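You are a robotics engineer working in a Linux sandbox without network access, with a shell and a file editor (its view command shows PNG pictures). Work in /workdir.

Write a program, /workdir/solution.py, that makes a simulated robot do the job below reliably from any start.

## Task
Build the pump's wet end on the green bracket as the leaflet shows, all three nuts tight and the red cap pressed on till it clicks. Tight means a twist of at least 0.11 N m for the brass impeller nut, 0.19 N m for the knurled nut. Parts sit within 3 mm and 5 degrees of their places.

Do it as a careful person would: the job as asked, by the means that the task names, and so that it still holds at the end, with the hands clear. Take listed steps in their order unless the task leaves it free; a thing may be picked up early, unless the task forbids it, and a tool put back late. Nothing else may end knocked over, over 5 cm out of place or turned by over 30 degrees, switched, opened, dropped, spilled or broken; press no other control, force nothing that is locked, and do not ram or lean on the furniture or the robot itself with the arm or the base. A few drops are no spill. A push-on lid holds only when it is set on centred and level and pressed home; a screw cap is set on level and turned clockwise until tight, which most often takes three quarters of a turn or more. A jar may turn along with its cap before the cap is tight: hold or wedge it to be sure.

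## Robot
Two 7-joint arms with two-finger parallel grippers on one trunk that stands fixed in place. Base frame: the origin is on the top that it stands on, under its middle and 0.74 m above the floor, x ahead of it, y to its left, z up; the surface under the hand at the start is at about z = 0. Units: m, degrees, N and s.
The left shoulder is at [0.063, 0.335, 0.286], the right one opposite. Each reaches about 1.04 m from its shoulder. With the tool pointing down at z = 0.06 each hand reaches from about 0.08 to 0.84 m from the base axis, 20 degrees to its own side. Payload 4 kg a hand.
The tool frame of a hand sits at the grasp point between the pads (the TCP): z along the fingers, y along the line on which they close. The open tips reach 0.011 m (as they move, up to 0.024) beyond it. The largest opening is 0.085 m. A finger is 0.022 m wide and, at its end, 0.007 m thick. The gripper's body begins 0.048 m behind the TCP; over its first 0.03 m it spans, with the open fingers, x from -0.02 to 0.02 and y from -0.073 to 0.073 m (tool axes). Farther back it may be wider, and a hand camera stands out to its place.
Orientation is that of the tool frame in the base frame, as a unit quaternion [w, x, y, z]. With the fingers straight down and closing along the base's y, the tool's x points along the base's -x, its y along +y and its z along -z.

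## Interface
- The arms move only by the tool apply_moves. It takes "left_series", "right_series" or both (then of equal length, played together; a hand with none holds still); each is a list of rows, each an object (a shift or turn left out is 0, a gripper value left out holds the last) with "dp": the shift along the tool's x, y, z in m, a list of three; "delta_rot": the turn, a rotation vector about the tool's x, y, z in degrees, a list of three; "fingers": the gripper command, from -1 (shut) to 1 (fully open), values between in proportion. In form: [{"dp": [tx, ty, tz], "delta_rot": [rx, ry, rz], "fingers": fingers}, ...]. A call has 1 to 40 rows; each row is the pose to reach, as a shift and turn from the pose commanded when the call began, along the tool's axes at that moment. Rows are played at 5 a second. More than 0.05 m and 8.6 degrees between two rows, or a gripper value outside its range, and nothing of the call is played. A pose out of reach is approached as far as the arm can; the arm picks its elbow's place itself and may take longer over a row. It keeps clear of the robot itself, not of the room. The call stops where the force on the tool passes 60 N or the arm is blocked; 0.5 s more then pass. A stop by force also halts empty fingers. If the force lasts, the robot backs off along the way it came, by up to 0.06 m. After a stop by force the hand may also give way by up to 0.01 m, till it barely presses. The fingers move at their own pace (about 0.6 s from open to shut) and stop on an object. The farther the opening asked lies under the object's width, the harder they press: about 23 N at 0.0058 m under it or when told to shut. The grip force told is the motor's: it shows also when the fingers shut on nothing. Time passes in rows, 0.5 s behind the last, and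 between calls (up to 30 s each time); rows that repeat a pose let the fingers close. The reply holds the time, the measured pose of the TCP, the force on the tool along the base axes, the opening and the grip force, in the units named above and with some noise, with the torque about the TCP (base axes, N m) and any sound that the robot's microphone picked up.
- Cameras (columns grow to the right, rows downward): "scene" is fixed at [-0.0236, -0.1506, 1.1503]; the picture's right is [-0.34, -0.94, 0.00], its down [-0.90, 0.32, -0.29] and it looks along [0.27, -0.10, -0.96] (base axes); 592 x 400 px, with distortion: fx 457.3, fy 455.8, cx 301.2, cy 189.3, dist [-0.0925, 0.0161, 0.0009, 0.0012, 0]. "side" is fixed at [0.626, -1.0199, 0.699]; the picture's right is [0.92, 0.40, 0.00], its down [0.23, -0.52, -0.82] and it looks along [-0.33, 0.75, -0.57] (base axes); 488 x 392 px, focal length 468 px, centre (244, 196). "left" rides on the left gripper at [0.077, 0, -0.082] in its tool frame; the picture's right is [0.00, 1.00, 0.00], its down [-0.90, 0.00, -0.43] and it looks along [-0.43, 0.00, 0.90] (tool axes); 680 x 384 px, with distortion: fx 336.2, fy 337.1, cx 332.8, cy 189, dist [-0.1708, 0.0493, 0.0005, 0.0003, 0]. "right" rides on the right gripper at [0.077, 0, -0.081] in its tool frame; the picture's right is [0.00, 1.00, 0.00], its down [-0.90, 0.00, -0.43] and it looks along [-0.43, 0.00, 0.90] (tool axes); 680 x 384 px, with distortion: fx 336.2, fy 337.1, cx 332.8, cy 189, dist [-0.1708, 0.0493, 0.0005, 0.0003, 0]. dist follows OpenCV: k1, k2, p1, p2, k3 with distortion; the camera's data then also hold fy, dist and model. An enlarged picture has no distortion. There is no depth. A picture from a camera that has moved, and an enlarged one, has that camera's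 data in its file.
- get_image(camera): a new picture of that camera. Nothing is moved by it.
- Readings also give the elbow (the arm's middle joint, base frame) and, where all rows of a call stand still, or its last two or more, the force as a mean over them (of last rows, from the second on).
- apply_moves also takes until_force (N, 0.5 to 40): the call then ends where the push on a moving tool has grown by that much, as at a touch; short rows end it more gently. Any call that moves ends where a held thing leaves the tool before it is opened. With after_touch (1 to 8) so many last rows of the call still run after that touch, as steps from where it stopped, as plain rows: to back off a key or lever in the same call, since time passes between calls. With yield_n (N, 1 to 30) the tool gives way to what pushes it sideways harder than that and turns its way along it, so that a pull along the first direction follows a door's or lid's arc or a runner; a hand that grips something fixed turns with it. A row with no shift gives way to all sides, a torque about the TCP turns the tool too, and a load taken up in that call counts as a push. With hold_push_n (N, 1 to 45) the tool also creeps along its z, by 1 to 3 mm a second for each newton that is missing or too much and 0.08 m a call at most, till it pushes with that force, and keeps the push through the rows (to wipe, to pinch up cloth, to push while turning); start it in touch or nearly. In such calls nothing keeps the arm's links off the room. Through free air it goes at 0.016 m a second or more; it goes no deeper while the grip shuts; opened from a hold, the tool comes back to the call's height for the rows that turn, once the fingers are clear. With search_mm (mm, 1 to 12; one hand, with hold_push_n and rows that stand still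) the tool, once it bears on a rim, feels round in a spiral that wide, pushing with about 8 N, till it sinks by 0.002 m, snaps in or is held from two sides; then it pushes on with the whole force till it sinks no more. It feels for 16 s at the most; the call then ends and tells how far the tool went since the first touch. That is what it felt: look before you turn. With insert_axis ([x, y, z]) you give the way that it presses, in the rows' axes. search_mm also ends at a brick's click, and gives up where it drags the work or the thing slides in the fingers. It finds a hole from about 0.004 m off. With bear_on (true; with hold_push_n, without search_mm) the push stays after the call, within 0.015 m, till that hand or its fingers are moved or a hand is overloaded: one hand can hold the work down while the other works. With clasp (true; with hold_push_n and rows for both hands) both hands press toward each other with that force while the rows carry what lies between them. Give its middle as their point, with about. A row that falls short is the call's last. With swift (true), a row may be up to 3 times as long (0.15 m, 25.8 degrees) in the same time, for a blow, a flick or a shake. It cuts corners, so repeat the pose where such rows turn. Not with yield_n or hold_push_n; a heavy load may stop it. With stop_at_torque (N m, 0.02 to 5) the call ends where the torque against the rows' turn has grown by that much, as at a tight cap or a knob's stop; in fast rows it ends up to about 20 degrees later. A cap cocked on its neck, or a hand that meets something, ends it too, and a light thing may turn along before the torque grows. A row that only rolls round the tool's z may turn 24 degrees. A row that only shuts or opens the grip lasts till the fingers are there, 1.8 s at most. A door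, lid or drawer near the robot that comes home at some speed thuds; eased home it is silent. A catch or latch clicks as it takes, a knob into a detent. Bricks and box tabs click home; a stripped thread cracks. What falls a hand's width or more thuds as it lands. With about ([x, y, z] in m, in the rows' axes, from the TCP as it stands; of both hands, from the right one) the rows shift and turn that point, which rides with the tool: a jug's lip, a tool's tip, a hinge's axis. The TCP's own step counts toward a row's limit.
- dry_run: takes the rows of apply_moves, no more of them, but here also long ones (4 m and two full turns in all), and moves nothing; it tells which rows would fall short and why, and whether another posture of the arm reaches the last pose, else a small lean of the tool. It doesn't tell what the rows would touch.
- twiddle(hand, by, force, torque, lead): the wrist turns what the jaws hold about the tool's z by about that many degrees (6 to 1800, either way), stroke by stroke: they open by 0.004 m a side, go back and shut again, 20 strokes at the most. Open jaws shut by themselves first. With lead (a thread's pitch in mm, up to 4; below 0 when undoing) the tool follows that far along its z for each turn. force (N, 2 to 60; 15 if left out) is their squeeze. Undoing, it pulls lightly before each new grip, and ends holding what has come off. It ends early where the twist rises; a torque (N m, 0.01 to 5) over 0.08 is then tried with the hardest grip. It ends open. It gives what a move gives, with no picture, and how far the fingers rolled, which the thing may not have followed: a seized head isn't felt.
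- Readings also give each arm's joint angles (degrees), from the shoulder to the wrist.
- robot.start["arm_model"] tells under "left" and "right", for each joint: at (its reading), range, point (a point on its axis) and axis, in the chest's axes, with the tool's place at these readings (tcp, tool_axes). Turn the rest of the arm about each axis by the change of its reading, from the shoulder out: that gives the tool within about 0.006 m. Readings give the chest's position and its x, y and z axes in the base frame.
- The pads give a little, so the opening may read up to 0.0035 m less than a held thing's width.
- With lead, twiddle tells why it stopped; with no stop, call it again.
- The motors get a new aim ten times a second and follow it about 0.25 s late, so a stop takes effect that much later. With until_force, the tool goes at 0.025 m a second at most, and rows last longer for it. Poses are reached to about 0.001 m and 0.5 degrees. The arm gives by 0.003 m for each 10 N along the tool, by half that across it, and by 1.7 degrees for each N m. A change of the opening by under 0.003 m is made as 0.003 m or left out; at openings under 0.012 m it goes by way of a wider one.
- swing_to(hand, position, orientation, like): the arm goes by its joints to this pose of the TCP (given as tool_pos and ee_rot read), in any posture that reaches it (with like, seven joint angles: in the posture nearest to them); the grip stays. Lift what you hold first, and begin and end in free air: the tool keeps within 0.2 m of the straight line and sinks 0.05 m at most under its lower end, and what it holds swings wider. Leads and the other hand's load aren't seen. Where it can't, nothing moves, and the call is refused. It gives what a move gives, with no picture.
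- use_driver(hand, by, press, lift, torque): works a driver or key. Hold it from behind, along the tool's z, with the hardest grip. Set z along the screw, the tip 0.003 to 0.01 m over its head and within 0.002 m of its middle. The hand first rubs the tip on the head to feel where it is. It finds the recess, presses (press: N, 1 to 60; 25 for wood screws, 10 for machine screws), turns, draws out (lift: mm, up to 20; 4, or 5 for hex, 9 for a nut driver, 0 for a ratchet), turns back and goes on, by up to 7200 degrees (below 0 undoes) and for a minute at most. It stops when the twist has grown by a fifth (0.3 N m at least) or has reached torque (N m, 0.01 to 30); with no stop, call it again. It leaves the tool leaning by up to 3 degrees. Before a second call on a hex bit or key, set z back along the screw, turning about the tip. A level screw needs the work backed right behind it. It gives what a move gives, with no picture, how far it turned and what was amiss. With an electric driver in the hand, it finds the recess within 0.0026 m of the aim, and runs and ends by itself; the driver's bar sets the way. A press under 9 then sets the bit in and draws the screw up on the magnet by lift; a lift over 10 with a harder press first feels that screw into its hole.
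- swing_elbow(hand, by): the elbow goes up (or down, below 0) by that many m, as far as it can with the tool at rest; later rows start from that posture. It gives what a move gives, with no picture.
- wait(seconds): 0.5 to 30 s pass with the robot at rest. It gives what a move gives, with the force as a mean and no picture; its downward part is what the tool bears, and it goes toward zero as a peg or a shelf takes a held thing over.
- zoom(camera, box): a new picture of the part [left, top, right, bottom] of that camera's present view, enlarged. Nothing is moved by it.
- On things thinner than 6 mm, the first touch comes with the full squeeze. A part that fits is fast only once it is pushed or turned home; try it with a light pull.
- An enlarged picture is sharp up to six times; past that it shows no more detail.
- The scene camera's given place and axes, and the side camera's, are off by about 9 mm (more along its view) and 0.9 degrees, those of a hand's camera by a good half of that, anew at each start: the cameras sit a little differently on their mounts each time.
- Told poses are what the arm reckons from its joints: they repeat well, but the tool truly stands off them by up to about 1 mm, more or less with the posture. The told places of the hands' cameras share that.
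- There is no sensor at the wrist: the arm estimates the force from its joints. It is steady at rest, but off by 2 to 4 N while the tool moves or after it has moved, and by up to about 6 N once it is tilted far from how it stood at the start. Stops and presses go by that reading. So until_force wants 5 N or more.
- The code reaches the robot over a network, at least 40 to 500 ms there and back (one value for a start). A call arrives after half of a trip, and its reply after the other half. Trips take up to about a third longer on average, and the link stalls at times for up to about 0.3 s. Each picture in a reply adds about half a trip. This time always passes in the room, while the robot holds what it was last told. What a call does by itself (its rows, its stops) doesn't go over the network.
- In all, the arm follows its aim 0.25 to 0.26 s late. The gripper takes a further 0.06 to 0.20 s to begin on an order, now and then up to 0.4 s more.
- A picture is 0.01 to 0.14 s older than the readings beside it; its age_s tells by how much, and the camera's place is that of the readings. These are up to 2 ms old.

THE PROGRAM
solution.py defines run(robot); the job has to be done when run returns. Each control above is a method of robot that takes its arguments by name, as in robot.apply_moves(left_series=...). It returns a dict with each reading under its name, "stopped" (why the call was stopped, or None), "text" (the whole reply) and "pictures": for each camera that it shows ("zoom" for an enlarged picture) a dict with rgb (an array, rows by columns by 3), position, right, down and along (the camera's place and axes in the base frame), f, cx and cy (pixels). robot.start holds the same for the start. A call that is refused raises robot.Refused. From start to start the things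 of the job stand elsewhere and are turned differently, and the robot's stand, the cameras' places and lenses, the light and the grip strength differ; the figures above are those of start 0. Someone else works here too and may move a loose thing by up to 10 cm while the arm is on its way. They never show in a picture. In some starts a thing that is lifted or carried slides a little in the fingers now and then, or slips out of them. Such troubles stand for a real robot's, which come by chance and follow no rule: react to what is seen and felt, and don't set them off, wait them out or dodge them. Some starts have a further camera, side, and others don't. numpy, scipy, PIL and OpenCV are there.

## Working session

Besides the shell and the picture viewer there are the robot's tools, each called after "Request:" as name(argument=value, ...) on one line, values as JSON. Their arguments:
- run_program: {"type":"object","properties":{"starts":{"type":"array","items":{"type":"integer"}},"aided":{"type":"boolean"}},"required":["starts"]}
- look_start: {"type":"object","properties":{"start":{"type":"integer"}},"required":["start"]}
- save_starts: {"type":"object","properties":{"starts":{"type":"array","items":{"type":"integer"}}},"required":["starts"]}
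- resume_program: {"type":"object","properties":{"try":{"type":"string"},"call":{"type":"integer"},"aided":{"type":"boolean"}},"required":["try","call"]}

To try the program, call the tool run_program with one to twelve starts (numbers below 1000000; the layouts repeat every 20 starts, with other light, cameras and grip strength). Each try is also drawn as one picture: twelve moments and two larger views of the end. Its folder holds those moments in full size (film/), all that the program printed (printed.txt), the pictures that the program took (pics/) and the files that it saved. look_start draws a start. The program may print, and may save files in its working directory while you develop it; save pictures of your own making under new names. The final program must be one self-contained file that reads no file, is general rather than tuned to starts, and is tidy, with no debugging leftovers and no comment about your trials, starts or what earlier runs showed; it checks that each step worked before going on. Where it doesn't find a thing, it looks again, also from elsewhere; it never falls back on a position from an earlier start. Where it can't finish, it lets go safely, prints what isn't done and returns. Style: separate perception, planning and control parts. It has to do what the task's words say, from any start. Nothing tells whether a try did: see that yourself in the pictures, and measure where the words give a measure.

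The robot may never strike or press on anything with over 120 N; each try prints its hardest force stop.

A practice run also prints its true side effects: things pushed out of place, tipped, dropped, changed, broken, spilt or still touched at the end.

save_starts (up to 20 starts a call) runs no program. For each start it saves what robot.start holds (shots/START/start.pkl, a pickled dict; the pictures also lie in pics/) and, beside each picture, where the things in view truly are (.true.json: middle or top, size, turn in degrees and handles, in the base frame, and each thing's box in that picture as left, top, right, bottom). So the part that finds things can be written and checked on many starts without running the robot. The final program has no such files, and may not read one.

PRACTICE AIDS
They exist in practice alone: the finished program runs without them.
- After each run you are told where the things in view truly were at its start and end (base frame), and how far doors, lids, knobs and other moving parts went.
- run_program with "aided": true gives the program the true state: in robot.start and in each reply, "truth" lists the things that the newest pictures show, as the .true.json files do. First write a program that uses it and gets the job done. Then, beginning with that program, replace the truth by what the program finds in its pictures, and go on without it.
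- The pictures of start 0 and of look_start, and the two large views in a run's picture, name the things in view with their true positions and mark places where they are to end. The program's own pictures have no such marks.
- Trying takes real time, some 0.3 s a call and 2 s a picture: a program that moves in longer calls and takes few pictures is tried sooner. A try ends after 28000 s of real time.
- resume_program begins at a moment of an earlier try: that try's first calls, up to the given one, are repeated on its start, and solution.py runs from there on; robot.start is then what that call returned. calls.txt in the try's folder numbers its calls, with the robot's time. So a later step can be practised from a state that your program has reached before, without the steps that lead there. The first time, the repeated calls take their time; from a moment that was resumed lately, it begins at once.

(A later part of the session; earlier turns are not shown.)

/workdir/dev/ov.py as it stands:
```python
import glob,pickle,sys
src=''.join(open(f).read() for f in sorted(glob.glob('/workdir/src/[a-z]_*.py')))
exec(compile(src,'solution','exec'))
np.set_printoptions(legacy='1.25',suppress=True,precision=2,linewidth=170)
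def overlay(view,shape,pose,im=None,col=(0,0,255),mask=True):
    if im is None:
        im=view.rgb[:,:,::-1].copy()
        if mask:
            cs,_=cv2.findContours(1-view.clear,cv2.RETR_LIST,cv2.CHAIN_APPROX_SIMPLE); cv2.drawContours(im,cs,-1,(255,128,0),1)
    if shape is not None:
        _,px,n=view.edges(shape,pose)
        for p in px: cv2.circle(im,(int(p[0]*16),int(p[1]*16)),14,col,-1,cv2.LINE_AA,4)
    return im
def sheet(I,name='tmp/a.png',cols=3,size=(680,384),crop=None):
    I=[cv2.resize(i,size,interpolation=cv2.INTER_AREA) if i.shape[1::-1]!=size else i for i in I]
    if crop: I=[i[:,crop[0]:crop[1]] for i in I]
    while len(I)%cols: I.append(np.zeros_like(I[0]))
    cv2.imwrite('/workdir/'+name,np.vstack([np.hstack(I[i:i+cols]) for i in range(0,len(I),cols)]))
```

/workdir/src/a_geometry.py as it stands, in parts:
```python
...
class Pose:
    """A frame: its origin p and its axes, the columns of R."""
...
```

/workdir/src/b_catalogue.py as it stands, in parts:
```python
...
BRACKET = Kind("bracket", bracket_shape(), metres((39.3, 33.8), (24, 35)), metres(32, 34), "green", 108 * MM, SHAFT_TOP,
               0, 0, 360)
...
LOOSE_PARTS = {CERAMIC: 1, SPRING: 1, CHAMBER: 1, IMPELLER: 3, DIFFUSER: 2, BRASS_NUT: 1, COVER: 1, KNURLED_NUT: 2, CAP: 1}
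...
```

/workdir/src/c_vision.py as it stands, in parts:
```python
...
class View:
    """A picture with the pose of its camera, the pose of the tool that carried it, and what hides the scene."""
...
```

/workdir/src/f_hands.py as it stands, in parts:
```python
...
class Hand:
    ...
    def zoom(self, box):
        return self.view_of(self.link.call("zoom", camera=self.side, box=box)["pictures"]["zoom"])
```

```bash
cd /workdir; cut -c1-330 runs/007_start3/printed.txt | head -120
```

```text
[0.32 0.1  0.  ] -90.21729038780968
  elbow t=5.5 p=[ -1.7 674.2 460.1] yaw=-80.2 F=[0.9, -0.3, -0.1] Tz=0.09 w=0.0853 gf=0.1 q=[-64, 6, 43, 73, -4, 102, 6]
  -> t=6.5 p=[ -0.8 674.3 459.9] yaw=-80.1 F=[0.9, -0.3, -0.1] Tz=0.09 w=0.0853 gf=0.1 q=[-63, 6, 43, 73, -4, 102, 6] {'left hand out of reach, approached as far as the arm can': 'row 1'}
  elbow t=16.1 p=[  -1.5 -674.1  459.6] yaw=79.9 F=[0.0, 2.0, 1.4] Tz=-0.13 w=0.0853 gf=0.0 q=[-37, 14, 85, 74, -14, 104, 18]
  -> t=17.3 p=[  -1.  -674.3  459.8] yaw=80.0 F=[-0.1, 1.9, 1.8] Tz=-0.12 w=0.0853 gf=0.0 q=[-40, 11, 78, 74, -11, 104, 15] {'right hand out of reach, approached as far as the arm can': 'row 1'}
cal [318.24  98.79  -4.17] -89.9 0.2 0.75 t=23.6 p=[336.6  87.8 252.8] yaw=-221.1 F=[0.7, 0.3, 0.2] Tz=0.03 w=0.0853 gf=0.1 q=[22, 13, -24, 103, 6, 65, -6]
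  elbow t=27.2 p=[307.8  32.6 240.8] yaw=78.9 F=[-0.7, 0.1, 1.1] Tz=-0.03 w=0.0853 gf=0.1 q=[34, 27, -36, 92, 24, 80, 26]
  -> t=28.5 p=[307.9  32.7 240.9] yaw=78.9 F=[-0.1, 0.3, -0.2] Tz=-0.12 w=0.0853 gf=0.0 q=[41, 24, -25, 93, 19, 78, 30] {'left hand out of reach, approached as far as the arm can': 'row 1'}
cal [318.45 101.6   -3.11] -89.9 0.13 0.66 t=28.5 p=[307.9  32.7 240.9] yaw=78.9 F=[-0.1, 0.3, -0.2] Tz=-0.12 w=0.0853 gf=0.0 q=[41, 24, -25, 93, 19, 78, 30]
cal [319.03  97.34  -3.55] -89.9 0.26 0.66 t=33.9 p=[388.  124.5 240.8] yaw=-161.1 F=[-0.4, -1.6, 0.7] Tz=-0.09 w=0.0853 gf=0.1 q=[25, 22, 2, 94, -11, 76, -39]
cal [317.47  99.16  -2.95] -89.9 0.23 0.61 t=37.2 p=[427.9  60.2 216.4] yaw=-201.1 F=[-1.6, 0.3, 2.4] Tz=-0.05 w=0.0853 gf=0.1 q=[29, 47, -6, 60, -2, 102, -14]
mount [-1.52  0.22 -3.66] [-0.14 -0.02 -0.13] [319.88  99.86  -0.15] -89.82046301872215 0.21689652533529719
ceramic seal ring seen [ 0.2  -0.01 -0.17] -239.0 0.9
 down None t=44.6 p=[455.2 334.8  25.5] yaw=-135.0 F=[-0.2, -0.4, 2.2] Tz=0.02 w=0.0374 gf=0.0 q=[6, 38, 10, 117, -14, 26, -31] [-0.   -0.19  0.3 ]
 grip t=46.0 p=[455.3 334.8  25.7] yaw=-135.0 F=[-0.2, -0.5, 2.3] Tz=0.01 w=0.0256 gf=28.7 q=[6, 38, 10, 117, -14, 26, -31]
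  elbow t=53.4 p=[320.  100.2 172.5] yaw=-269.5 F=[-0.3, -1.1, 0.2] Tz=0.0 w=0.0256 gf=29.0 q=[21, 18, -26, 115, 10, 49, 38]
  -> t=54.4 p=[320.  100.2 172.5] yaw=-269.5 F=[-0.3, -1.0, 0.2] Tz=0.01 w=0.0256 gf=28.5 q=[21, 18, -26, 115, 10, 49, 38] {'left hand out of reach, approached as far as the arm can': 'row 1'}
 held [ 0.14  0.03 25.59] was [-0.01 -0.29 25.87] tilt 0.6 yaw -13.5 -13.5 0.65
 bracket [ 0.25  0.34 -0.35] 0.67
 over [ 0.04 -0.34  0.  ] t=56.4 p=[320.2 100.  167.1] yaw=90.0 F=[-0.1, -0.7, 1.3] Tz=-0.03 w=0.0256 gf=28.7 q=[21, 18, -26, 116, 10, 48, 38]
 in None foot 63.711050741377605 [-0.26 -0.04 -0.2 ] t=60.5 p=[319.9 100.3  89.3] yaw=-270.0 F=[0.9, -0.6, 1.3] Tz=0.09 w=0.0256 gf=28.8 q=[26, 28, -21, 122, 17, 34, 31] {"left joints allow a turn about the tool's z of": [200.0, -290.0]}
 open t=61.9 p=[320.2 100.2  89.5] yaw=90.0 F=[0.9, -0.6, 1.4] Tz=0.08 w=0.0374 gf=0.1 q=[26, 27, -21, 122, 17, 34, 31] {"left joints allow a turn about the tool's z of": [200.0, -290.0]}
  elbow t=65.6 p=[318.6 149.6 178.8] yaw=-269.8 F=[-1.2, -1.5, -0.1] Tz=0.17 w=0.0374 gf=0.0 q=[-24, 12, -46, 129, -16, 36, 82]
  -> t=66.6 p=[318.6 149.6 178.8] yaw=-269.8 F=[-1.1, -1.6, -0.1] Tz=0.16 w=0.0374 gf=0.1 q=[-24, 12, -46, 129, -16, 36, 82] {'left hand out of reach, approached as far as the arm can': 'row 1'}
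spring seal seen [-0.73  0.25 -0.77] -59.0 0.9
 down None t=75.8 p=[497.2 442.6  26.1] yaw=-165.1 F=[-0.8, 0.2, 1.1] Tz=0.08 w=0.0374 gf=0.2 q=[-11, 42, 5, 105, -6, 33, 5] [-0.07  0.35  0.33]
 grip t=77.2 p=[497.3 442.7  26.2] yaw=-165.1 F=[-0.8, 0.1, 1.3] Tz=0.07 w=0.023 gf=28.9 q=[-11, 42, 5, 105, -6, 33, 5]
  elbow t=84.0 p=[320.3 100.3 173.9] yaw=-269.6 F=[0.9, -1.1, 0.0] Tz=-0.08 w=0.023 gf=28.3 q=[20, 18, -26, 115, 10, 49, 38]
  -> t=84.9 p=[320.3 100.3 173.9] yaw=-269.6 F=[0.9, -0.9, 0.0] Tz=-0.08 w=0.023 gf=28.7 q=[20, 18, -26, 115, 10, 49, 38] {'left hand out of reach, approached as far as the arm can': 'row 1'}
 held [ 0.23  0.06 26.83] was [-0.09  0.43 26.97] tilt 1.4 yaw -163.5 -163.5 0.68
 bracket [ 0.12  0.22 -0.52] 0.67
 over [ 0.14 -0.31 -0.07] t=86.7 p=[320.2 100.  168.1] yaw=-269.6 F=[0.2, -0.9, 0.6] Tz=0.07 w=0.023 gf=28.5 q=[20, 18, -26, 116, 11, 48, 37]
 in None foot 62.77414308868648 [0.04 0.09 0.1 ] t=90.7 p=[320.1 100.4  89.6] yaw=-269.6 F=[-0.1, -1.4, 0.1] Tz=0.03 w=0.023 gf=28.9 q=[25, 28, -21, 122, 18, 34, 30] {"left joints allow a turn about the tool's z of": [200.0, -290.0]}
 open t=92.2 p=[320.3 100.3  89.7] yaw=-269.6 F=[0.0, -1.3, 0.2] Tz=0.02 w=0.0364 gf=0.1 q=[25, 27, -21, 122, 18, 34, 30] {"left joints allow a turn about the tool's z of": [200.0, -290.0]}
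  elbow t=95.9 p=[318.3 149.2 187.5] yaw=-269.6 F=[-0.9, -0.8, -1.4] Tz=0.07 w=0.0364 gf=0.0 q=[-24, 11, -46, 128, -18, 38, 83]
  -> t=96.9 p=[318.3 149.2 187.6] yaw=-269.6 F=[-0.9, -1.0, -1.4] Tz=0.07 w=0.0364 gf=0.0 q=[-24, 11, -46, 128, -18, 38, 83] {'left hand out of reach, approached as far as the arm can': 'row 1'}
cal [320.89  98.5    5.73] -90.2 0.37 0.75 t=113.6 p=[330.8 117.1 253.8] yaw=-121.3 F=[-0.3, 1.8, -0.5] Tz=-0.09 w=0.0853 gf=0.1 q=[69, 32, 18, 74, -10, 75, 8]
  elbow t=117.3 p=[389.7  97.9 241.6] yaw=-181.2 F=[0.3, 2.8, 0.6] Tz=0.11 w=0.0853 gf=0.2 q=[59, 43, 28, 60, -28, 93, -35]
  -> t=118.8 p=[389.8  97.9 241.5] yaw=-181.2 F=[0.1, 3.1, 0.6] Tz=0.13 w=0.0853 gf=0.2 q=[58, 43, 26, 59, -27, 93, -36] {'right hand out of reach, approached as far as the arm can': 'row 1'}
cal [321.95  98.35   5.2 ] -90.2 0.46 0.63 t=118.8 p=[389.8  97.9 241.5] yaw=-181.2 F=[0.1, 3.1, 0.6] Tz=0.13 w=0.0853 gf=0.2 q=[58, 43, 26, 59, -27, 93, -36]
cal [320.52 101.66   6.08] -90.2 0.41 0.65 t=124.2 p=[286.  161.4 241.6] yaw=-61.3 F=[0.4, 0.2, 1.1] Tz=-0.04 w=0.0853 gf=0.2 q=[74, 42, 6, 58, 7, 90, 49]
  STOP the arm fell short
cal [321.17 102.2    5.99] -90.0 0.52 0.7 t=126.3 p=[318.6 190.4 226.9] yaw=-84.6 F=[0.8, 2.7, 1.2] Tz=0.07 w=0.0853 gf=0.1 q=[71, 64, 11, 20, 3, 118, 32]
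mount [ 0.28 -2.54  5.62] [ 0.05 -0.19 -0.42] [320.07  99.66  -0.24] -89.94964199684735 0.31617129616606254
seal chamber seen [-0.08 -0.48 -0.24] -239.0 0.82
 down None t=133.6 p=[248.1 340.3  30.4] yaw=-105.0 F=[-2.0, 3.1, 1.2] Tz=-0.1 w=0.072 gf=0.1 q=[77, 70, 10, 37, -10, 73, 5] [0.18 0.78 0.5 ]
 grip t=136.4 p=[248.  340.5  30.5] yaw=-105.0 F=[-2.2, 2.6, 2.9] Tz=-0.08 w=0.0601 gf=28.7 q=[77, 70, 10, 37, -10, 73, 5]
 held [-0.27 -0.41 30.3 ] was [-1.05  0.19 30.74] tilt 0.4 yaw -224.2 -224.2 0.81
 bracket [-0.22 -0.27 -0.17] 0.76
 over [-1.26  0.44 -0.59] t=143.2 p=[319.  100.1 171.3] yaw=-90.2 F=[-0.3, 2.0, -1.0] Tz=0.03 w=0.0601 gf=28.6 q=[64, 33, 8, 87, -5, 60, 35]
 in None foot 58.60295576628721 [-0.46  0.54 -0.6 ] t=147.4 p=[319.8 100.2  88.9] yaw=-90.2 F=[0.1, 1.2, -0.5] Tz=-0.03 w=0.0601 gf=28.9 q=[63, 40, 7, 92, -6, 48, 36] {"right joints allow a turn about the tool's z of": [260.0, -190.0]}
 open t=148.9 p=[319.7 100.2  88.9] yaw=-90.2 F=[0.1, 1.2, 1.1] Tz=-0.03 w=0.0724 gf=0.2 q=[63, 40, 7, 92, -6, 48, 36] {"right joints allow a turn about the tool's z of": [260.0, -190.0]}
impeller seen [-0.32 -0.56 -0.65] 65.5 0.77
 down None t=160.0 p=[180.6 -20.6  35. ] yaw=-105.0 F=[-1.0, 1.4, 0.9] Tz=-0.14 w=0.0313 gf=0.1 q=[70, 32, 2, 128, -4, 20, 11] [-1.08  0.96 -0.45]
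 grip t=161.4 p=[180.6 -20.5  35.1] yaw=-105.0 F=[-1.0, 1.5, 1.0] Tz=-0.13 w=0.018 gf=29.1 q=[70, 32, 2, 128, -4, 20, 11]
  STOP stopped in row 1 (right hand): the held thing left the tool; the commanded pose is now the measured one
 held [ 3.61  2.24 35.4 ] was [-0.69  1.36 35.75] tilt 0.3 yaw 65.5 65.5 0.09
 bracket [-0.3   0.14 -0.04] 0.27
 over [ 0.09 -0.9   0.18] t=165.9 p=[316.5  96.3 177.3] yaw=-110.4 F=[0.1, 2.0, 0.4] Tz=-0.09 w=0.0 gf=22.0 q=[62, 32, 5, 88, -3, 60, 14]
 in stopped in row 3 (right hand): the force on the tool changed by as much as was asked; the commanded pose now lies on the row's line, as far along as the tool got foot 124.50600662294961 [ 0.19 -0.4  67.78] t=167.7 p=[316.6  96.8 159.9] yaw=-110.4 F=[-1.0, 2.3, 2.1] Tz=-0.11 w=0.0 gf=21.8 q=[62, 33, 5, 89, -3, 58, 14] {'stopp
 open t=169.4 p=[316.6  96.8 159.8] yaw=-110.4 F=[-0.7, 2.8, 0.7] Tz=-0.15 w=0.031 gf=0.1 q=[62, 33, 5, 89, -3, 58, 14] {"right joints allow a turn about the tool's z of": [230.0, -210.0]}
  elbow t=177.7 p=[147.4 238.   85. ] yaw=-225.0 F=[0.5, 1.6, 1.2] Tz=0.01 w=0.0724 gf=0.0 q=[99, 51, 35, 76, -30, 62, -105]
  -> t=179.2 p=[147.4 238.1  85. ] yaw=-225.0 F=[-0.1, 2.3, 0.8] Tz=0.0 w=0.0724 gf=0.0 q=[91, 49, 19, 76, -16, 59, -115] {'right hand out of reach, approached as far as the arm can': 'row 1'}
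diffuser ring seen [-3.41 -2.68 -0.01] -54.0 0.02
 down stopped in row 4 (right hand): the force on the tool changed by as much as was asked; the commanded pose now lies on the row's line, as far along as the tool got t=182.1 p=[144.4 235.4  38.8] yaw=-225.0 F=[0.5, 3.5, 0.3] Tz=0.02 w=0.0724 gf=0.1 q=[91, 52, 18, 78, -18, 53, -114] [ 0.81  0.08 12.9 ]
 grip t=183.8 p=[144.  235.3  39.7] yaw=-225.0 F=[0.9, 2.8, -0.4] Tz=0.03 w=0.0 gf=23.7 q=[91, 52, 18, 78, -17, 53, -114]
 held [-2.67  0.14 39.55] was [-0.66  0.26 39.7 ] tilt 0.3 yaw 81.0 81.0 0.03
 bracket [-0.07 -0.54 -0.13] 0.74
 over [-1.86 -0.69  1.03] t=194.8 p=[318.  101.1 182.2] yaw=-90.0 F=[-0.3, 2.0, 1.0] Tz=-0.17 w=0.0 gf=24.0 q=[61, 32, 4, 86, -2, 61, 33]
 in stopped in row 4 (right hand): the force on the tool changed by as much as was asked; the commanded pose now lies on the row's line, as far along as the tool got foot 120.34033628148991 [-1.46 -0.59 64.73] t=196.8 p=[318.4 101.2 159.9] yaw=-90.0 F=[-0.4, 1.7, 2.4] Tz=-0.1 w=0.0 gf=23.8 q=[61, 34, 3, 88, -2, 58, 33] {'stopped
 open t=198.7 p=[318.9 101.2 160. ] yaw=-90.0 F=[-0.4, 2.7, 1.5] Tz=-0.15 w=0.0724 gf=0.0 q=[61, 34, 3, 88, -2, 58, 33] {"right joints allow a turn about the tool's z of": [250.0, -190.0]}
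  elbow t=209.9 p=[  -2.3 -672.8  462.1] yaw=79.8 F=[-0.7, 2.6, 0.7] Tz=0.02 w=0.0724 gf=0.1 q=[-43, 9, 70, 74, -9, 103, 11]
  -> t=210.8 p=[  -2.  -673.   461.6] yaw=79.9 F=[-0.5, 2.5, 0.6] Tz=0.03 w=0.0724 gf=0.0 q=[-43, 9, 70, 74, -8, 103, 11] {'right hand out of reach, approached as far as the arm can': 'row 1'}
impeller seen [-0.14  0.32 -0.59] -124.5 0.8
 down None t=219.3 p=[372.4 327.7  35.9] yaw=-179.9 F=[-0.6, 1.1, 1.5] Tz=0.02 w=0.0313 gf=0.0 q=[-11, 32, -15, 131, 25, 19, -26] [0.54 0.38 0.45]
 grip t=221.0 p=[372.8 327.9  34.9] yaw=-179.9 F=[-1.0, 0.4, 1.3] Tz=0.01 w=0.0176 gf=28.3 q=[-11, 33, -15, 131, 25, 19, -26]
  elbow t=228.1 p=[320.9  98.9 182.1] yaw=65.3 F=[0.3, -0.7, 0.3] Tz=0.06 w=0.0176 gf=28.8 q=[-2, 25, -58, 114, 26, 55, 46]
  -> t=229.7 p=[321.1  98.8 182.2] yaw=65.3 F=[-0.8, 0.0, -0.1] Tz=0.1 w=0.0176 gf=29.0 q=[12, 19, -37, 114, 14, 52, 58] {'left hand out of reach, approached as far as the arm can': 'row 1'}
 held [-0.69  0.07 35.17] was [-1.02  0.58 35.49] tilt 0.4 yaw -236.9 -239.4 0.57
 bracket [ 0.04  0.18 -0.13] 0.71
 over [0.74 0.4  0.11] t=231.4 p=[320.4  99.8 177. ] yaw=62.5 F=[-1.0, 0.1, 0.6] Tz=-0.03 w=0.0176 gf=28.8 q=[11, 19, -38, 115, 15, 51, 60]
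 in stopped in row 3 (left hand): the force on the tool changed by as much as was asked; the commanded pose now lies on the row's line, as far along as the tool got foot 121.73459316779237 [ 0.54  0.1  43.01] t=233.2 p=[320.2  99.5 156.9] yaw=62.5 F=[-0.3, 1.5, 0.8] Tz=0.01 w=0.0176 gf=28.3 q=[13, 22, -37, 117, 17, 47, 58] {'sto
 open t=234.7 p=[321.2  99.5 156.9] yaw=62.5 F=[-1.0, 0.4, 0.4] Tz=0.04 w=0.031 gf=0.0 q=[13, 22, -37, 116, 17, 47, 58] {"left joints allow a turn about the tool's z of": [180.0, -330.0]}
  elbow t=238.0 p=[341.8 144.3 226.3] yaw=62.4 F=[-1.9, -0.4, -0.6] Tz=0.06 w=0.031 gf=0.0 q=[-26, 19, -53, 112, -6, 57, 95]
  -> t=239.2 p=[341.7 144.3 226.2] yaw=62.4 F=[-0.7, 0.8, -0.5] Tz=0.07 w=0.031 gf=0.0 q=[-20, 17, -44, 112, -10, 58, 100] {'left hand out of reach, approached as far as the arm can': 'row 1'}
diffuser ring seen [ 0.02  0.28 -0.63] -184.0 0.69
 down None t=246.7 p=[ 309.7 -175.8   26.5] yaw=-240.3 F=[-1.3, 0.7, 1.9] Tz=0.04 w=0.0716 gf=0.0 q=[67, 52, 6, 80, -6, 48, 1] [-0.32 -0.08  0.6 ]
 grip t=248.2 p=[ 309.7 -175.8   26.7] yaw=-240.3 F=[-1.3, 0.8, 2.0] Tz=0.04 w=0.0587 gf=29.0 q=[67, 52, 6, 80, -6, 48, 1]
 held [ 0.17  0.08 27.08] was [ 0.07 -0.24 27.33] tilt 0.3 yaw -213.6 -213.6 0.76
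 bracket [ 0.11  0.35 -0.29] 0.63
 over [ 0.33 -0.09  0.45] t=255.3 p=[320.4 100.3 169.1] yaw=-269.8 F=[-1.6, -0.1, 1.8] Tz=0.15 w=0.0587 gf=29.0 q=[42, 16, 1, 116, 0, 48, 49]
 in None foot 78.11948676773045 [0.13 0.91 0.55] t=258.7 p=[320.2 101.3 105.2] yaw=-269.8 F=[0.0, -0.7, 0.2] Tz=0.17 w=0.0587 gf=28.6 q=[43, 23, 3, 122, -2, 35, 51] {"left joints allow a turn about the tool's z of": [200.0, -300.0]}
 open t=260.2 p=[320.4 101.1 105.4] yaw=-269.8 F=[0.1, -0.6, 0.6] Tz=0.16 w=0.072 gf=0.0 q=[43, 23, 3, 122, -2, 35, 51] {"left joints allow a turn about the tool's z of": [200.0, -300.0]}
impeller seen [-0.66  0.27 -0.48] -268.6 0.78
 down None t=272.3 p=[453.1 204.   36.1] yaw=-195.2 F=[0.4, -0.8, 2.1] Tz=0.15 w=0.031 gf=0.0 q=[29, 38, 16, 113, -19, 32, 16] [ 0.76 -0.27  0.65]
 grip t=273.7 p=[453.2 204.   36.4] yaw=-195.2 F=[0.0, -0.6, 2.6] Tz=0.16 w=0.0194 gf=28.8 q=[29, 38, 16, 113, -19, 32, 16]
 held [ 1.51  0.05 35.37] was [-0.82  0.03 36.89] tilt 1.9 yaw 1.7 0.3 0.51
 bracket [ 0.05  0.03 -0.29] 0.62
 over [0.75 0.39 0.87] t=282.1 p=[321.2 101.7 177.8] yaw=71.9 F=[-1.1, -0.4, 0.2] Tz=-0.04 w=0.018 gf=29.3 q=[43, 15, 2, 116, -1, 49, 68]
 in stopped in row 4 (left hand): the force on the tool changed by as much as was asked; the commanded pose now lies on the row's line, as far along as the tool got foot 124.03279890725682 [-0.15 -1.01 23.47] t=283.9 p=[320.3 100.3 159.4] yaw=71.9 F=[-0.6, -0.6, 0.9] Tz=0.06 w=0.018 gf=28.6 q=[42, 17, 2, 118, -1, 45, 68] {'stopp
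 open t=285.4 p=[320.5 101.2 159.1] yaw=71.9 F=[0.5, -1.1, 1.1] Tz=0.1 w=0.031 gf=0.2 q=[42, 17, 2, 118, -1, 45, 68] {"left joints allow a turn about the tool's z of": [190.0, -320.0]}
brass nut seen [ 0.58 -0.14  0.06] -27.8 0.49
 down None t=297.1 p=[248.9 -74.9  25.5] yaw=-267.5 F=[-0.3, 0.5, 1.5] Tz=0.01 w=0.0281 gf=0.1 q=[69, 41, 6, 106, -7, 32, 29] [ 1.32  1.24 -0.56]
 grip t=298.3 p=[248.9 -75.   25.6] yaw=-267.5 F=[-0.3, 0.4, 1.7] Tz=0.01 w=0.0158 gf=29.1 q=[69, 41, 6, 106, -7, 32, 29]
 held [ 1.13  0.06 25.54] was [ 1.01  1.37 25.55] tilt 0.2 yaw -29.3 -30.1 0.48
 bracket [-0.01  0.38 -0.31] 0.5
 over [0.77 1.33 0.12] t=304.2 p=[320.7 102.7 167.2] yaw=-269.8 F=[0.1, -0.4, 0.0] Tz=0.0 w=0.0158 gf=28.7 q=[47, 16, 8, 117, -3, 47, 52]
 in stopped in row 4 (left hand): the force on the tool changed by as much as was asked; the commanded pose now lies on the row's line, as far along as the tool got foot 132.75593711885685 t=305.8 p=[320.1 101.4 158.3] yaw=-269.8 F=[-1.0, 0.0, 1.2] Tz=0.23 w=0.0158 gf=28.9 q=[47, 17, 8, 118, -3, 46, 52]
time: 305.8
left_tool_pos: [0.3201, 0.1014, 0.1583]
left_ee_rot: [0.0, 0.708, -0.706, -0.001]
left_force: [-1.0, 0.0, 1.2]
left_ft_torque: [-0.08, -0.17, 0.23]
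left_grip_width: 0.0158
left_grip_force: 28.9
left_joint angles: [47.3, 16.8, 7.7, 117.8, -3.1, 45.6, 52.0]
left_elbow: [0.1467, 0.244, 0.688]
right_tool_pos: [-0.002, -0.673, 0.4616]
right_ee_rot: [0.0, -0.642, 0.767, -0.003]
right_force: [-0.8, 2.4, 1.0]
```

View /workdir/runs/007_start3/film.png

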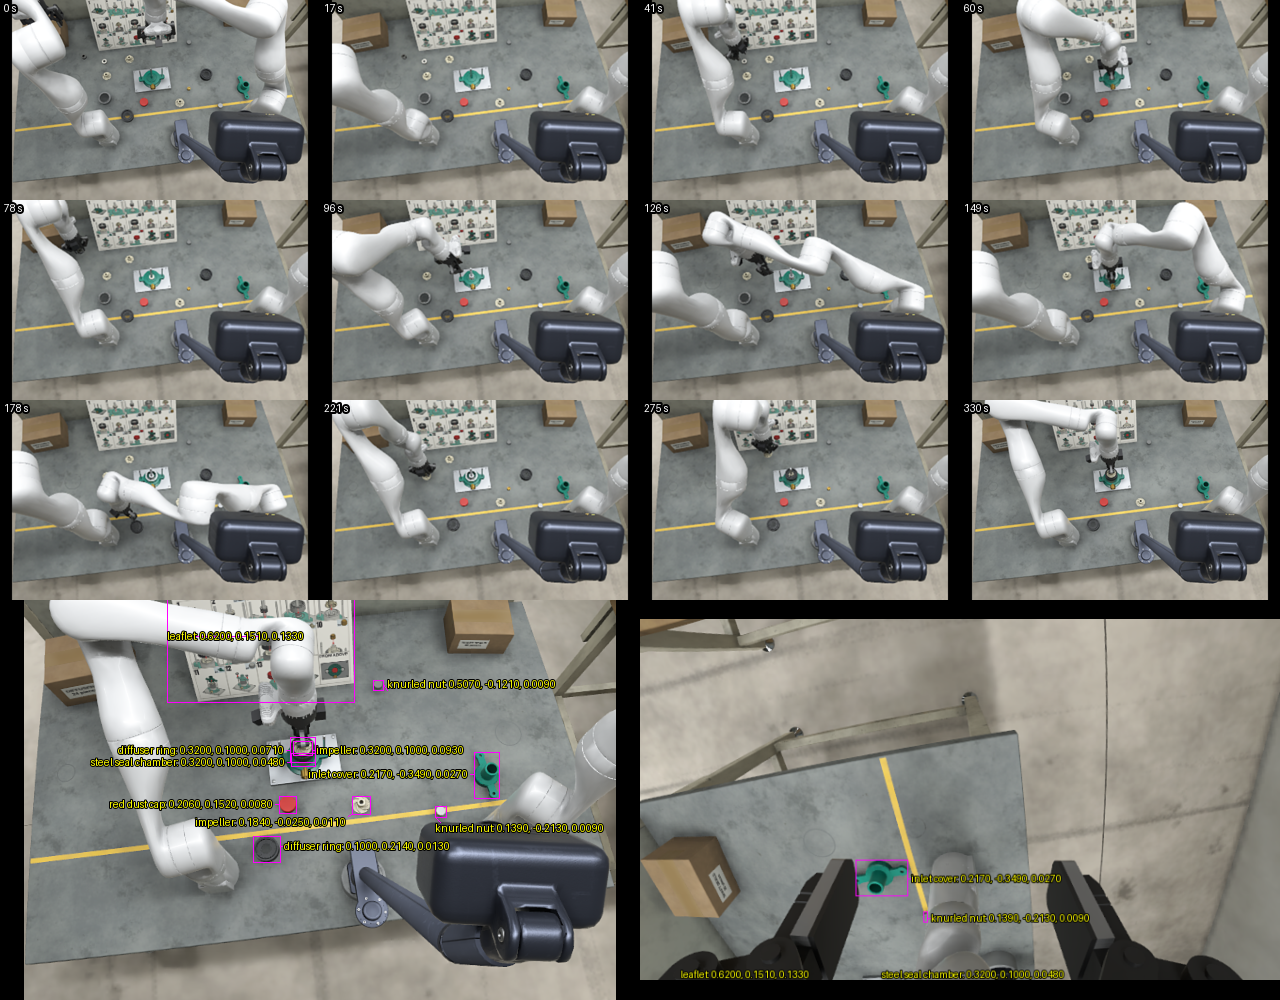

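```bash
cd /workdir; cat >> dev/ov.py <<'EOF'
def unpack(e):
    v=View({'rgb':e['rgb'],'f':e['focal'][0],'fy':e['focal'][1],'cx':e['centre'][0]+.5,'cy':e['centre'][1]+.5,'dist':e['bend']},Pose(*e['camera']),Pose(*e['tool']) if e['tool'] else None)
    v.clear=np.unpackbits(e['clear'])[:v.clear.size].reshape(v.clear.shape).copy(); return v
def load(run):
    return pickle.load(open(glob.glob(f'/workdir/runs/{run:03d}_*/log.pkl')[0],'rb'))
KINDS={k.name:k for k in [*LOOSE_PARTS,BRACKET]}
def label(im,t):
    im=im.copy(); cv2.putText(im,t,(125,16),0,.5,(0,0,0),3); cv2.putText(im,t,(125,16),0,.5,(0,255,255),1); return im
EOF
cat > dev/v1.py <<'EOF'
exec(open('/workdir/dev/ov.py').read())
L=load(7); I=[]
for e in L:
    if e['tag'].startswith(sys.argv[1]):
        v=unpack(e); k=[k for n,k in KINDS.items() if e['tag'].endswith(n)]
        im=overlay(v,(k[0] if k else BRACKET).shape if 'pose' in e else None,Pose(*e['pose']) if 'pose' in e else None)
        I.append(label(im,e['tag'])[:,120:560])
sheet(I,cols=4,size=(440,385))
EOF
python dev/v1.py held; cp tmp/a.png tmp/b.png; python dev/v1.py stack
```

```text
(no output)
```

View /workdir/tmp/b.png

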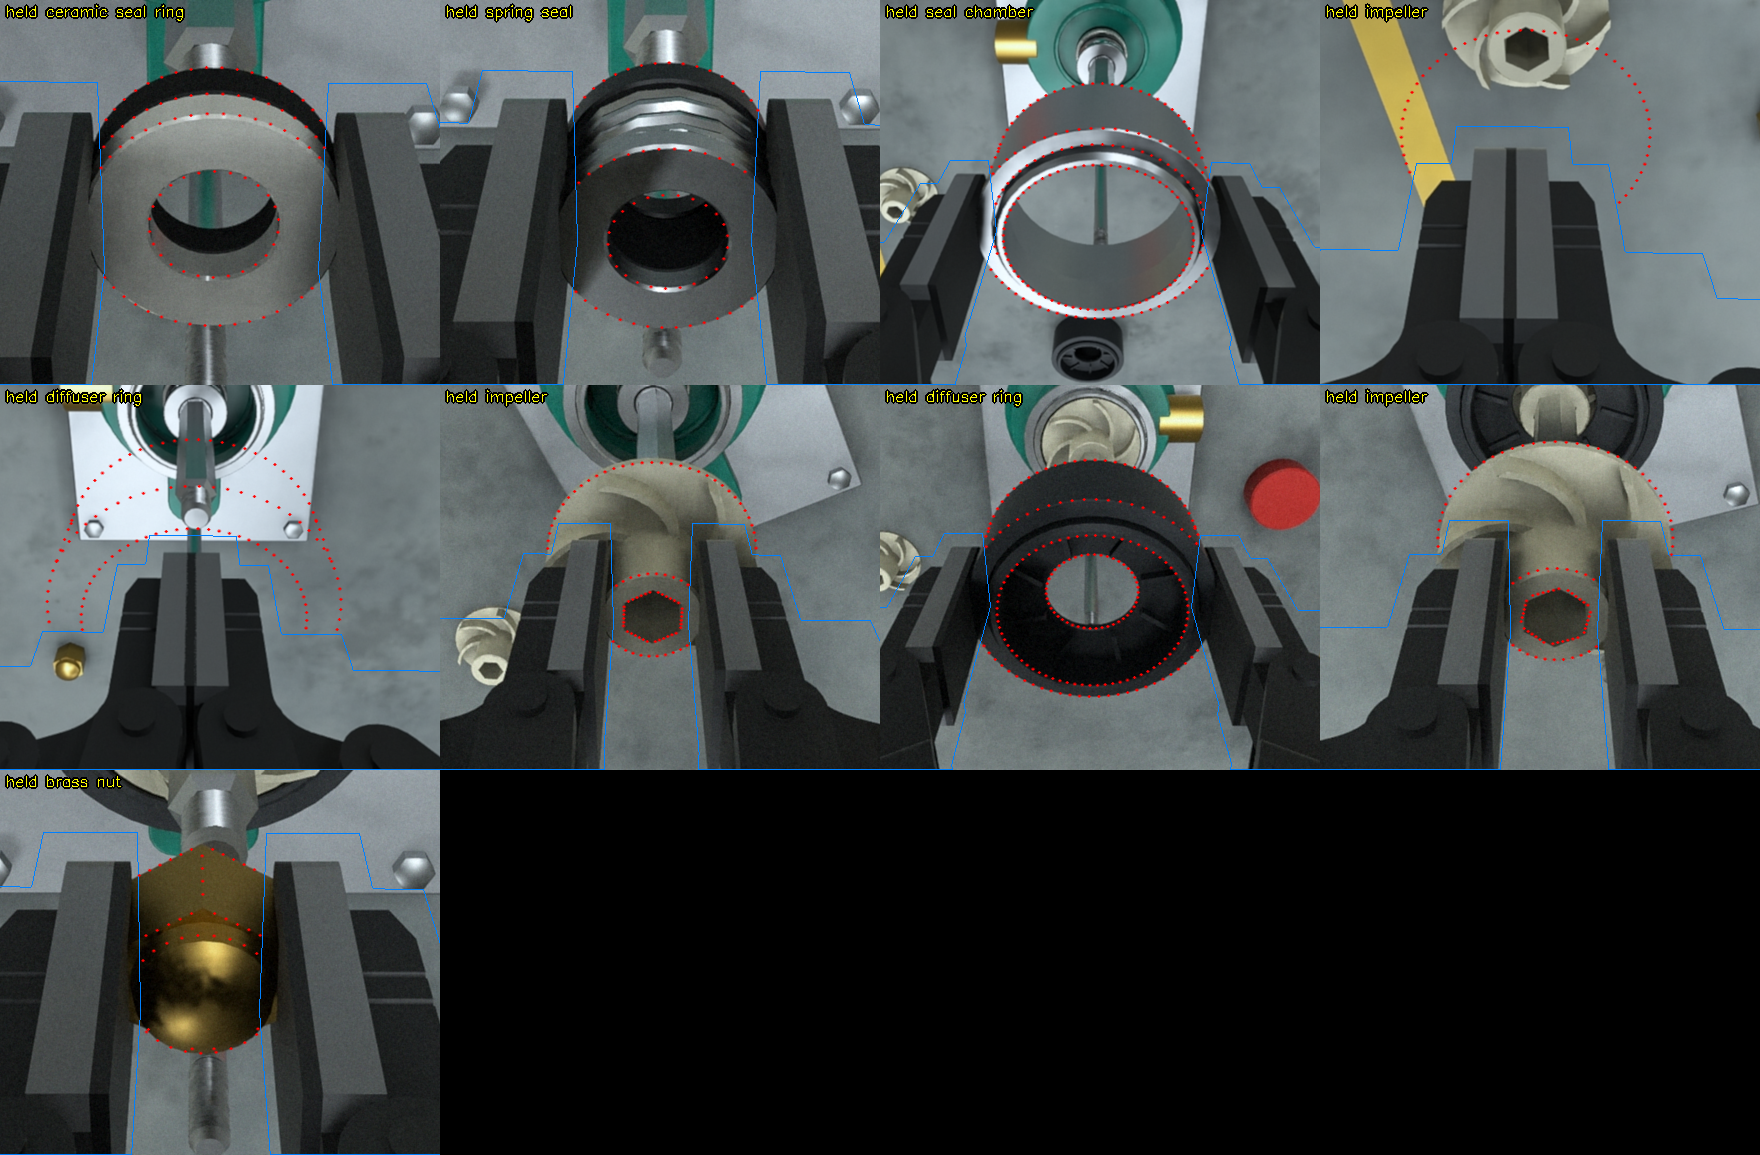

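View /workdir/tmp/a.png

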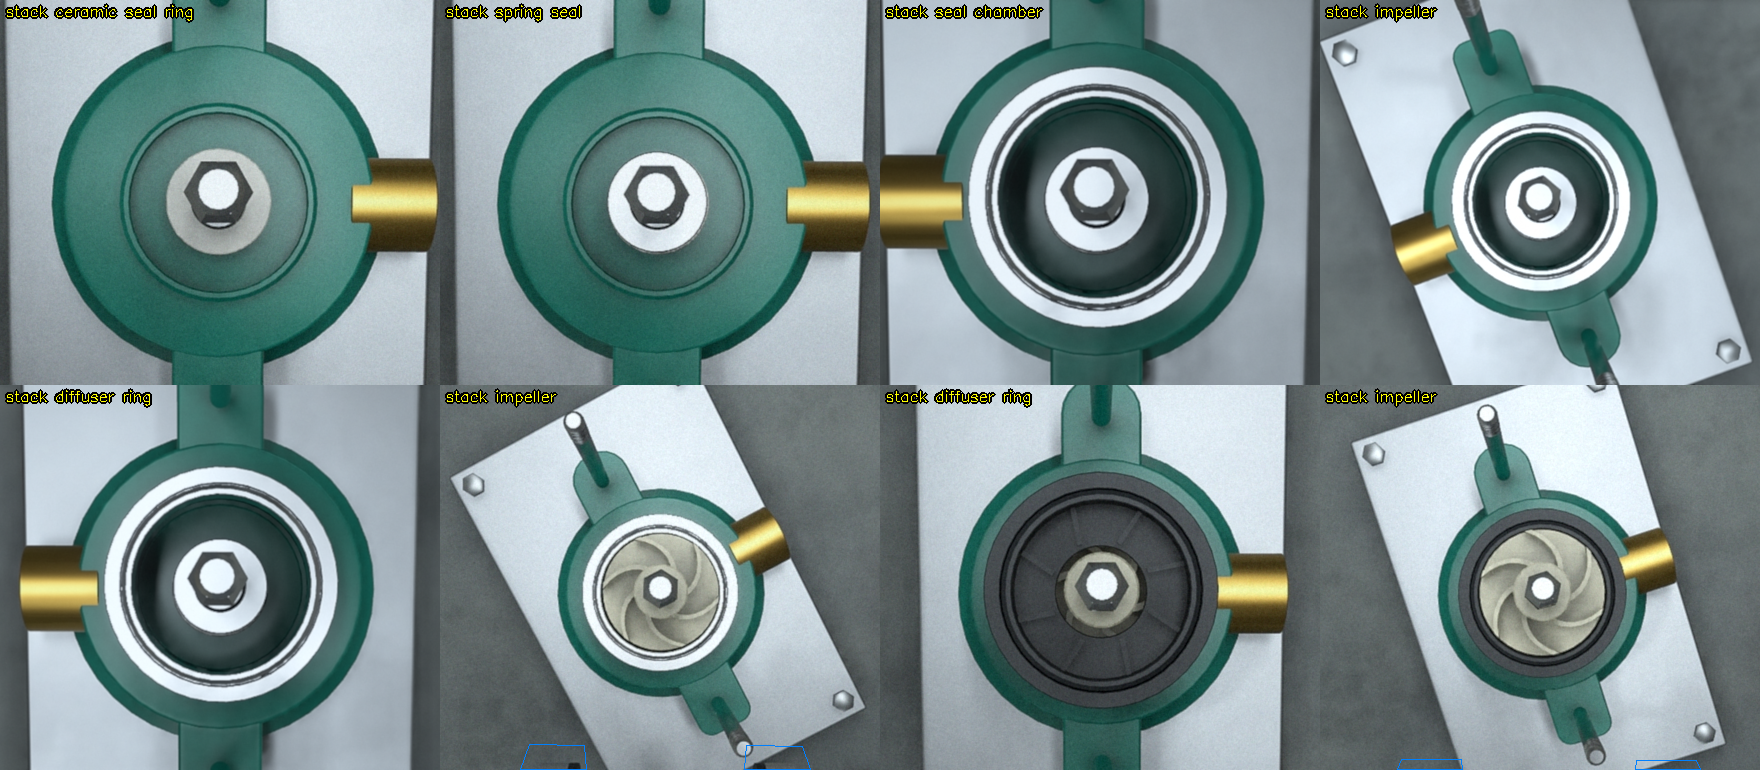

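```bash
cd /workdir; tail -8 runs/007_start3/calls.txt | cut -c1-200; cat > solution.py <<'EOF'
def run(robot):
    print(robot.start.keys())
    def ex(r): return {k: v for k, v in r.items() if not k.startswith(('right_', 'chest')) and k not in ('text', 'pictures', 'truth', 'arm_model','left_ee_rot','left_elbow') and v is not None}
    def nut(r):
        r=robot.get_image(camera='left')
        return [(t['centre'],t['yaw'],t.get('tilt')) for t in r['truth'] if 'brass' in t['name']] if isinstance(r['truth'],list) else r['truth']
    for i in range(5):
        r=robot.twiddle(hand='left',by=720,force=15,torque=0.15,lead=1.25); print(ex(r)); print(nut(r))
    robot.zoom(camera='left',box=[227,200,453,328])
EOF
```

```text
179 302.5 s apply_moves
180 302.6 s zoom
181 302.9 s zoom
182 304.2 s apply_moves
183 305.8 s apply_moves
184 305.9 s zoom
185 329.2 s twiddle
186 329.4 s zoom
```

Request:
resume_program(try="007_start3", call=186, aided=true)

```text
start 3: the program ran to its end; ended at 506 s after 11 calls; force stops 0; side effects: none; picture: runs/008_start3/film.png
truly, at the start (base frame, m): ceramic seal ring middle [0.455, 0.335, 0.005], turned 121.0 degrees; spring seal middle [0.498, 0.442, 0.008], turned -59.0 degrees; steel seal chamber middle [0.248, 0.34, 0.014], turned 121.0 degrees; impeller middle [0.372, 0.327, 0.011], turned -154.0 degrees; impeller middle [0.182, -0.021, 0.011], turned 35.0 degrees; impeller middle [0.453, 0.204, 0.011], turned 61.0 degrees; diffuser ring middle [0.147, 0.238, 0.013], turned -54.0 degrees; diffuser ring middle [0.31, -0.176, 0.013], turned 176.0 degrees; inlet cover middle [0.217, -0.349, 0.027], turned -174.0 degrees; brass impeller nut middle [0.247, -0.076, 0.008], turned -58.0 degrees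; knurled nut middle [0.139, -0.213, 0.009], turned -172.0 degrees; knurled nut middle [0.507, -0.121, 0.009], turned 35.0 degrees; red dust cap middle [0.206, 0.152, 0.008], turned 171.0 degrees; leaflet middle [0.62, 0.151, 0.133], turned -90.0 degrees; diffuser carton middle [0.64, 0.63, 0.06], turned -86.0 degrees
truly, at the end (base frame, m): ceramic seal ring middle [0.32, 0.1, 0.039], turned -16.0 degrees; spring seal middle [0.32, 0.1, 0.051], turned -166.0 degrees; steel seal chamber middle [0.32, 0.1, 0.048], turned 147.0 degrees; impeller middle [0.32, 0.1, 0.071], turned 89.0 degrees; impeller middle [0.184, -0.025, 0.011], turned 49.0 degrees; impeller middle [0.32, 0.1, 0.093], turned -32.0 degrees; diffuser ring middle [0.1, 0.214, 0.013], turned -55.0 degrees; diffuser ring middle [0.32, 0.1, 0.071], turned 146.0 degrees; inlet cover middle [0.217, -0.349, 0.027], turned -174.0 degrees; brass impeller nut middle [0.32, 0.1, 0.133], turned -59.0 degrees; knurled nut middle [0.139, -0.213, 0.009], turned -172.0 degrees; knurled nut middle [0.507, -0.121, 0.009], turned 35.0 degrees; red dust cap middle [0.206, 0.152, 0.008], turned 171.0 degrees; leaflet middle [0.62, 0.151, 0.133], turned -90.0 degrees
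dict_keys(['stopped', 'text', 'time', 'left_tool_pos', 'left_ee_rot', 'left_force', 'left_ft_torque', 'left_grip_width', 'left_grip_force', 'left_joint angles', 'left_elbow', 'right_tool_pos', 'right_ee_rot', 'right_force', 'right_ft_torque', 'right_grip_width', 'right_grip_force', 'right_joint angles', 'right_elbow', 'chest position', 'chest axes', '1.87 times; it has an f, cx and cy of its own', 'truth', 'pictures', 'arm_model'])
{'time': 386.8, 'left_tool_pos': [0.32, 0.0997, 0.1539], 'left_force': [-0.5, -1.7, 0.0], 'left_mean force': [-0.76, -1.56, -0.13], 'left_ft_torque': [0.35, -0.08, 0.0], 'left_grip_width': 0.0252, 'left_grip_force': 0.1, 'left_joint angles': [-9.9, 48.7, -85.6, 116.8, 53.5, 69.2, 171.0], 'fingers rolled': 720.0, 'strokes': 5}
[([0.32, 0.1, 0.137], -60.0, 0)]
{'time': 443.9, 'left_tool_pos': [0.3201, 0.0999, 0.1521], 'left_force': [-0.3, -1.8, -0.2], 'left_mean force': [-0.43, -1.73, -0.03], 'left_ft_torque': [0.23, 0.07, 0.07], 'left_grip_width': 0.0252, 'left_grip_force': 0.1, 'left_joint angles': [-10.3, 49.2, -85.8, 117.0, 53.7, 68.9, 171.4], 'fingers rolled': 720.0, 'strokes': 5}
[([0.32, 0.1, 0.135], -60.0, 0)]
{'stopped': 'the twist at the wrist rose to the torque asked for', 'time': 483.1, 'left_tool_pos': [0.3202, 0.1, 0.1505], 'left_force': [-0.8, -1.3, 0.9], 'left_mean force': [-0.8, -1.42, 0.85], 'left_ft_torque': [0.26, -0.04, 0.04], 'left_grip_width': 0.0252, 'left_grip_force': 0.1, 'left_joint angles': [-8.4, 39.8, -74.8, 117.2, 45.6, 59.3, 120.8], 'fingers rolled': 332.0, 'strokes': 4}
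[([0.32, 0.1, 0.133], -59.0, 0)]
{'stopped': 'the twist at the wrist rose to the torque asked for', 'time': 494.3, 'left_tool_pos': [0.3204, 0.0998, 0.1504], 'left_force': [-1.4, -0.7, 1.2], 'left_mean force': [-1.33, -0.72, 1.24], 'left_ft_torque': [0.21, -0.15, 0.05], 'left_grip_width': 0.0252, 'left_grip_force': 0.0, 'left_joint angles': [-8.1, 39.8, -74.8, 117.1, 45.8, 59.4, 121.3], 'fingers rolled': 2.0, 'strokes': 2}
[([0.32, 0.1, 0.133], -59.0, 0)]
{'stopped': 'the twist at the wrist rose to the torque asked for', 'time': 505.7, 'left_tool_pos': [0.3207, 0.0996, 0.1503], 'left_force': [-0.9, -0.4, 1.2], 'left_mean force': [-0.8, -0.36, 1.16], 'left_ft_torque': [0.15, -0.04, 0.02], 'left_grip_width': 0.0252, 'left_grip_force': 0.1, 'left_joint angles': [-8.0, 39.7, -74.6, 117.1, 45.8, 59.4, 121.2], 'fingers rolled': 0.0, 'strokes': 2}
[([0.32, 0.1, 0.133], -59.0, 0)]
```

```bash
cd /workdir; tail -8 runs/008_start3/calls.txt | cut -c1-200; cat > solution.py <<'EOF'
def run(robot):
    def ex(r): return {k: v for k, v in r.items() if not k.startswith(('right_', 'chest')) and k not in ('text', 'pictures', 'truth', 'arm_model','left_ee_rot','left_elbow','left_mean force') and v is not None}
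    def nut(r):
        r=robot.get_image(camera='left')
        return [(t['centre'],t['yaw'],t.get('tilt')) for t in r['truth'] if 'brass' in t['name']] if isinstance(r['truth'],list) else r['truth']
    for tq in (0.2,0.3,0.45,0.7,1.2,2.5):
        r=robot.twiddle(hand='left',by=120,force=15,torque=tq,lead=1.25); print(tq,ex(r)); print(nut(r))
EOF
```

```text
190 444.1 s get_image
191 483.1 s twiddle
192 483.3 s get_image
193 494.3 s twiddle
194 494.5 s get_image
195 505.7 s twiddle
196 505.9 s get_image
197 506.1 s zoom
```

Request:
resume_program(try="008_start3", call=192, aided=true)

```text
start 3: the program ran to its end; ended at 606 s after 12 calls; force stops 0; side effects: none; picture: runs/009_start3/film.png
truly, at the start (base frame, m): ceramic seal ring middle [0.455, 0.335, 0.005], turned 121.0 degrees; spring seal middle [0.498, 0.442, 0.008], turned -59.0 degrees; steel seal chamber middle [0.248, 0.34, 0.014], turned 121.0 degrees; impeller middle [0.372, 0.327, 0.011], turned -154.0 degrees; impeller middle [0.182, -0.021, 0.011], turned 35.0 degrees; impeller middle [0.453, 0.204, 0.011], turned 61.0 degrees; diffuser ring middle [0.147, 0.238, 0.013], turned -54.0 degrees; diffuser ring middle [0.31, -0.176, 0.013], turned 176.0 degrees; inlet cover middle [0.217, -0.349, 0.027], turned -174.0 degrees; brass impeller nut middle [0.247, -0.076, 0.008], turned -58.0 degrees; knurled nut middle [0.139, -0.213, 0.009], turned -172.0 degrees; knurled nut middle [0.507, -0.121, 0.009], turned 35.0 degrees; red dust cap middle [0.206, 0.152, 0.008], turned 171.0 degrees; leaflet middle [0.62, 0.151, 0.133], turned -90.0 degrees; diffuser carton middle [0.64, 0.63, 0.06], turned -86.0 degrees
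truly, at the end (base frame, m): steel seal chamber middle [0.32, 0.1, 0.048], turned 147.0 degrees; impeller middle [0.184, -0.025, 0.011], turned 49.0 degrees; impeller middle [0.32, 0.1, 0.093], turned -32.0 degrees; diffuser ring middle [0.1, 0.214, 0.013], turned -55.0 degrees; diffuser ring middle [0.32, 0.1, 0.071], turned 146.0 degrees; inlet cover middle [0.217, -0.349, 0.027], turned -174.0 degrees; brass impeller nut middle [0.32, 0.1, 0.133], turned -59.0 degrees; knurled nut middle [0.139, -0.213, 0.009], turned -172.0 degrees; knurled nut middle [0.507, -0.121, 0.009], turned 35.0 degrees; red dust cap middle [0.206, 0.152, 0.008], turned 171.0 degrees; leaflet middle [0.62, 0.151, 0.133], turned -90.0 degrees
0.2 {'stopped': 'the twist at the wrist rose to the torque asked for', 'time': 494.3, 'left_tool_pos': [0.3205, 0.1, 0.1505], 'left_force': [-1.3, 0.6, -0.3], 'left_ft_torque': [0.0, 0.0, 0.02], 'left_grip_width': 0.0252, 'left_grip_force': 0.1, 'left_joint angles': [-8.2, 39.8, -74.8, 117.1, 45.8, 59.5, 121.4], 'fingers rolled': 2.0, 'strokes': 2}
[([0.32, 0.1, 0.133], -59.0, 0)]
0.3 {'time': 517.5, 'left_tool_pos': [0.3202, 0.1007, 0.1512], 'left_force': [-1.9, -0.7, 0.6], 'left_ft_torque': [0.15, -0.14, -0.02], 'left_grip_width': 0.0252, 'left_grip_force': 0.0, 'left_joint angles': [-10.1, 49.0, -85.3, 116.9, 53.5, 68.9, 171.0], 'fingers rolled': 120.0, 'strokes': 3}
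[([0.32, 0.1, 0.133], -59.0, 0)]
0.45 {'time': 541.1, 'left_tool_pos': [0.3203, 0.1007, 0.151], 'left_force': [-1.6, -1.7, 0.0], 'left_ft_torque': [0.29, -0.16, 0.02], 'left_grip_width': 0.0252, 'left_grip_force': 0.0, 'left_joint angles': [-10.2, 49.0, -85.1, 116.8, 53.3, 68.7, 171.0], 'fingers rolled': 120.0, 'strokes': 2}
[([0.32, 0.1, 0.133], -59.0, 0)]
0.7 {'time': 563.7, 'left_tool_pos': [0.3204, 0.1019, 0.1518], 'left_force': [-1.7, -1.9, 0.8], 'left_ft_torque': [0.35, -0.26, -0.05], 'left_grip_width': 0.0252, 'left_grip_force': 0.1, 'left_joint angles': [-10.4, 48.9, -85.1, 116.7, 52.9, 68.8, 171.0], 'fingers rolled': 120.0, 'strokes': 2}
[([0.32, 0.1, 0.133], -59.0, 0)]
1.2 {'time': 584.9, 'left_tool_pos': [0.3204, 0.101, 0.1519], 'left_force': [-1.6, -1.6, 0.6], 'left_ft_torque': [0.22, -0.11, -0.13], 'left_grip_width': 0.0252, 'left_grip_force': 0.1, 'left_joint angles': [-10.0, 49.0, -84.9, 116.3, 52.7, 69.2, 171.1], 'fingers rolled': 120.0, 'strokes': 2}
[([0.32, 0.1, 0.133], -59.0, 0)]
2.5 {'time': 606.1, 'left_tool_pos': [0.3204, 0.1007, 0.1525], 'left_force': [-1.3, -1.5, 0.8], 'left_ft_torque': [0.24, -0.07, -0.06], 'left_grip_width': 0.0252, 'left_grip_force': 0.0, 'left_joint angles': [-10.0, 48.8, -84.9, 116.3, 52.7, 69.1, 171.1], 'fingers rolled': 120.0, 'strokes': 2}
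[([0.32, 0.1, 0.133], -59.0, 0)]
```

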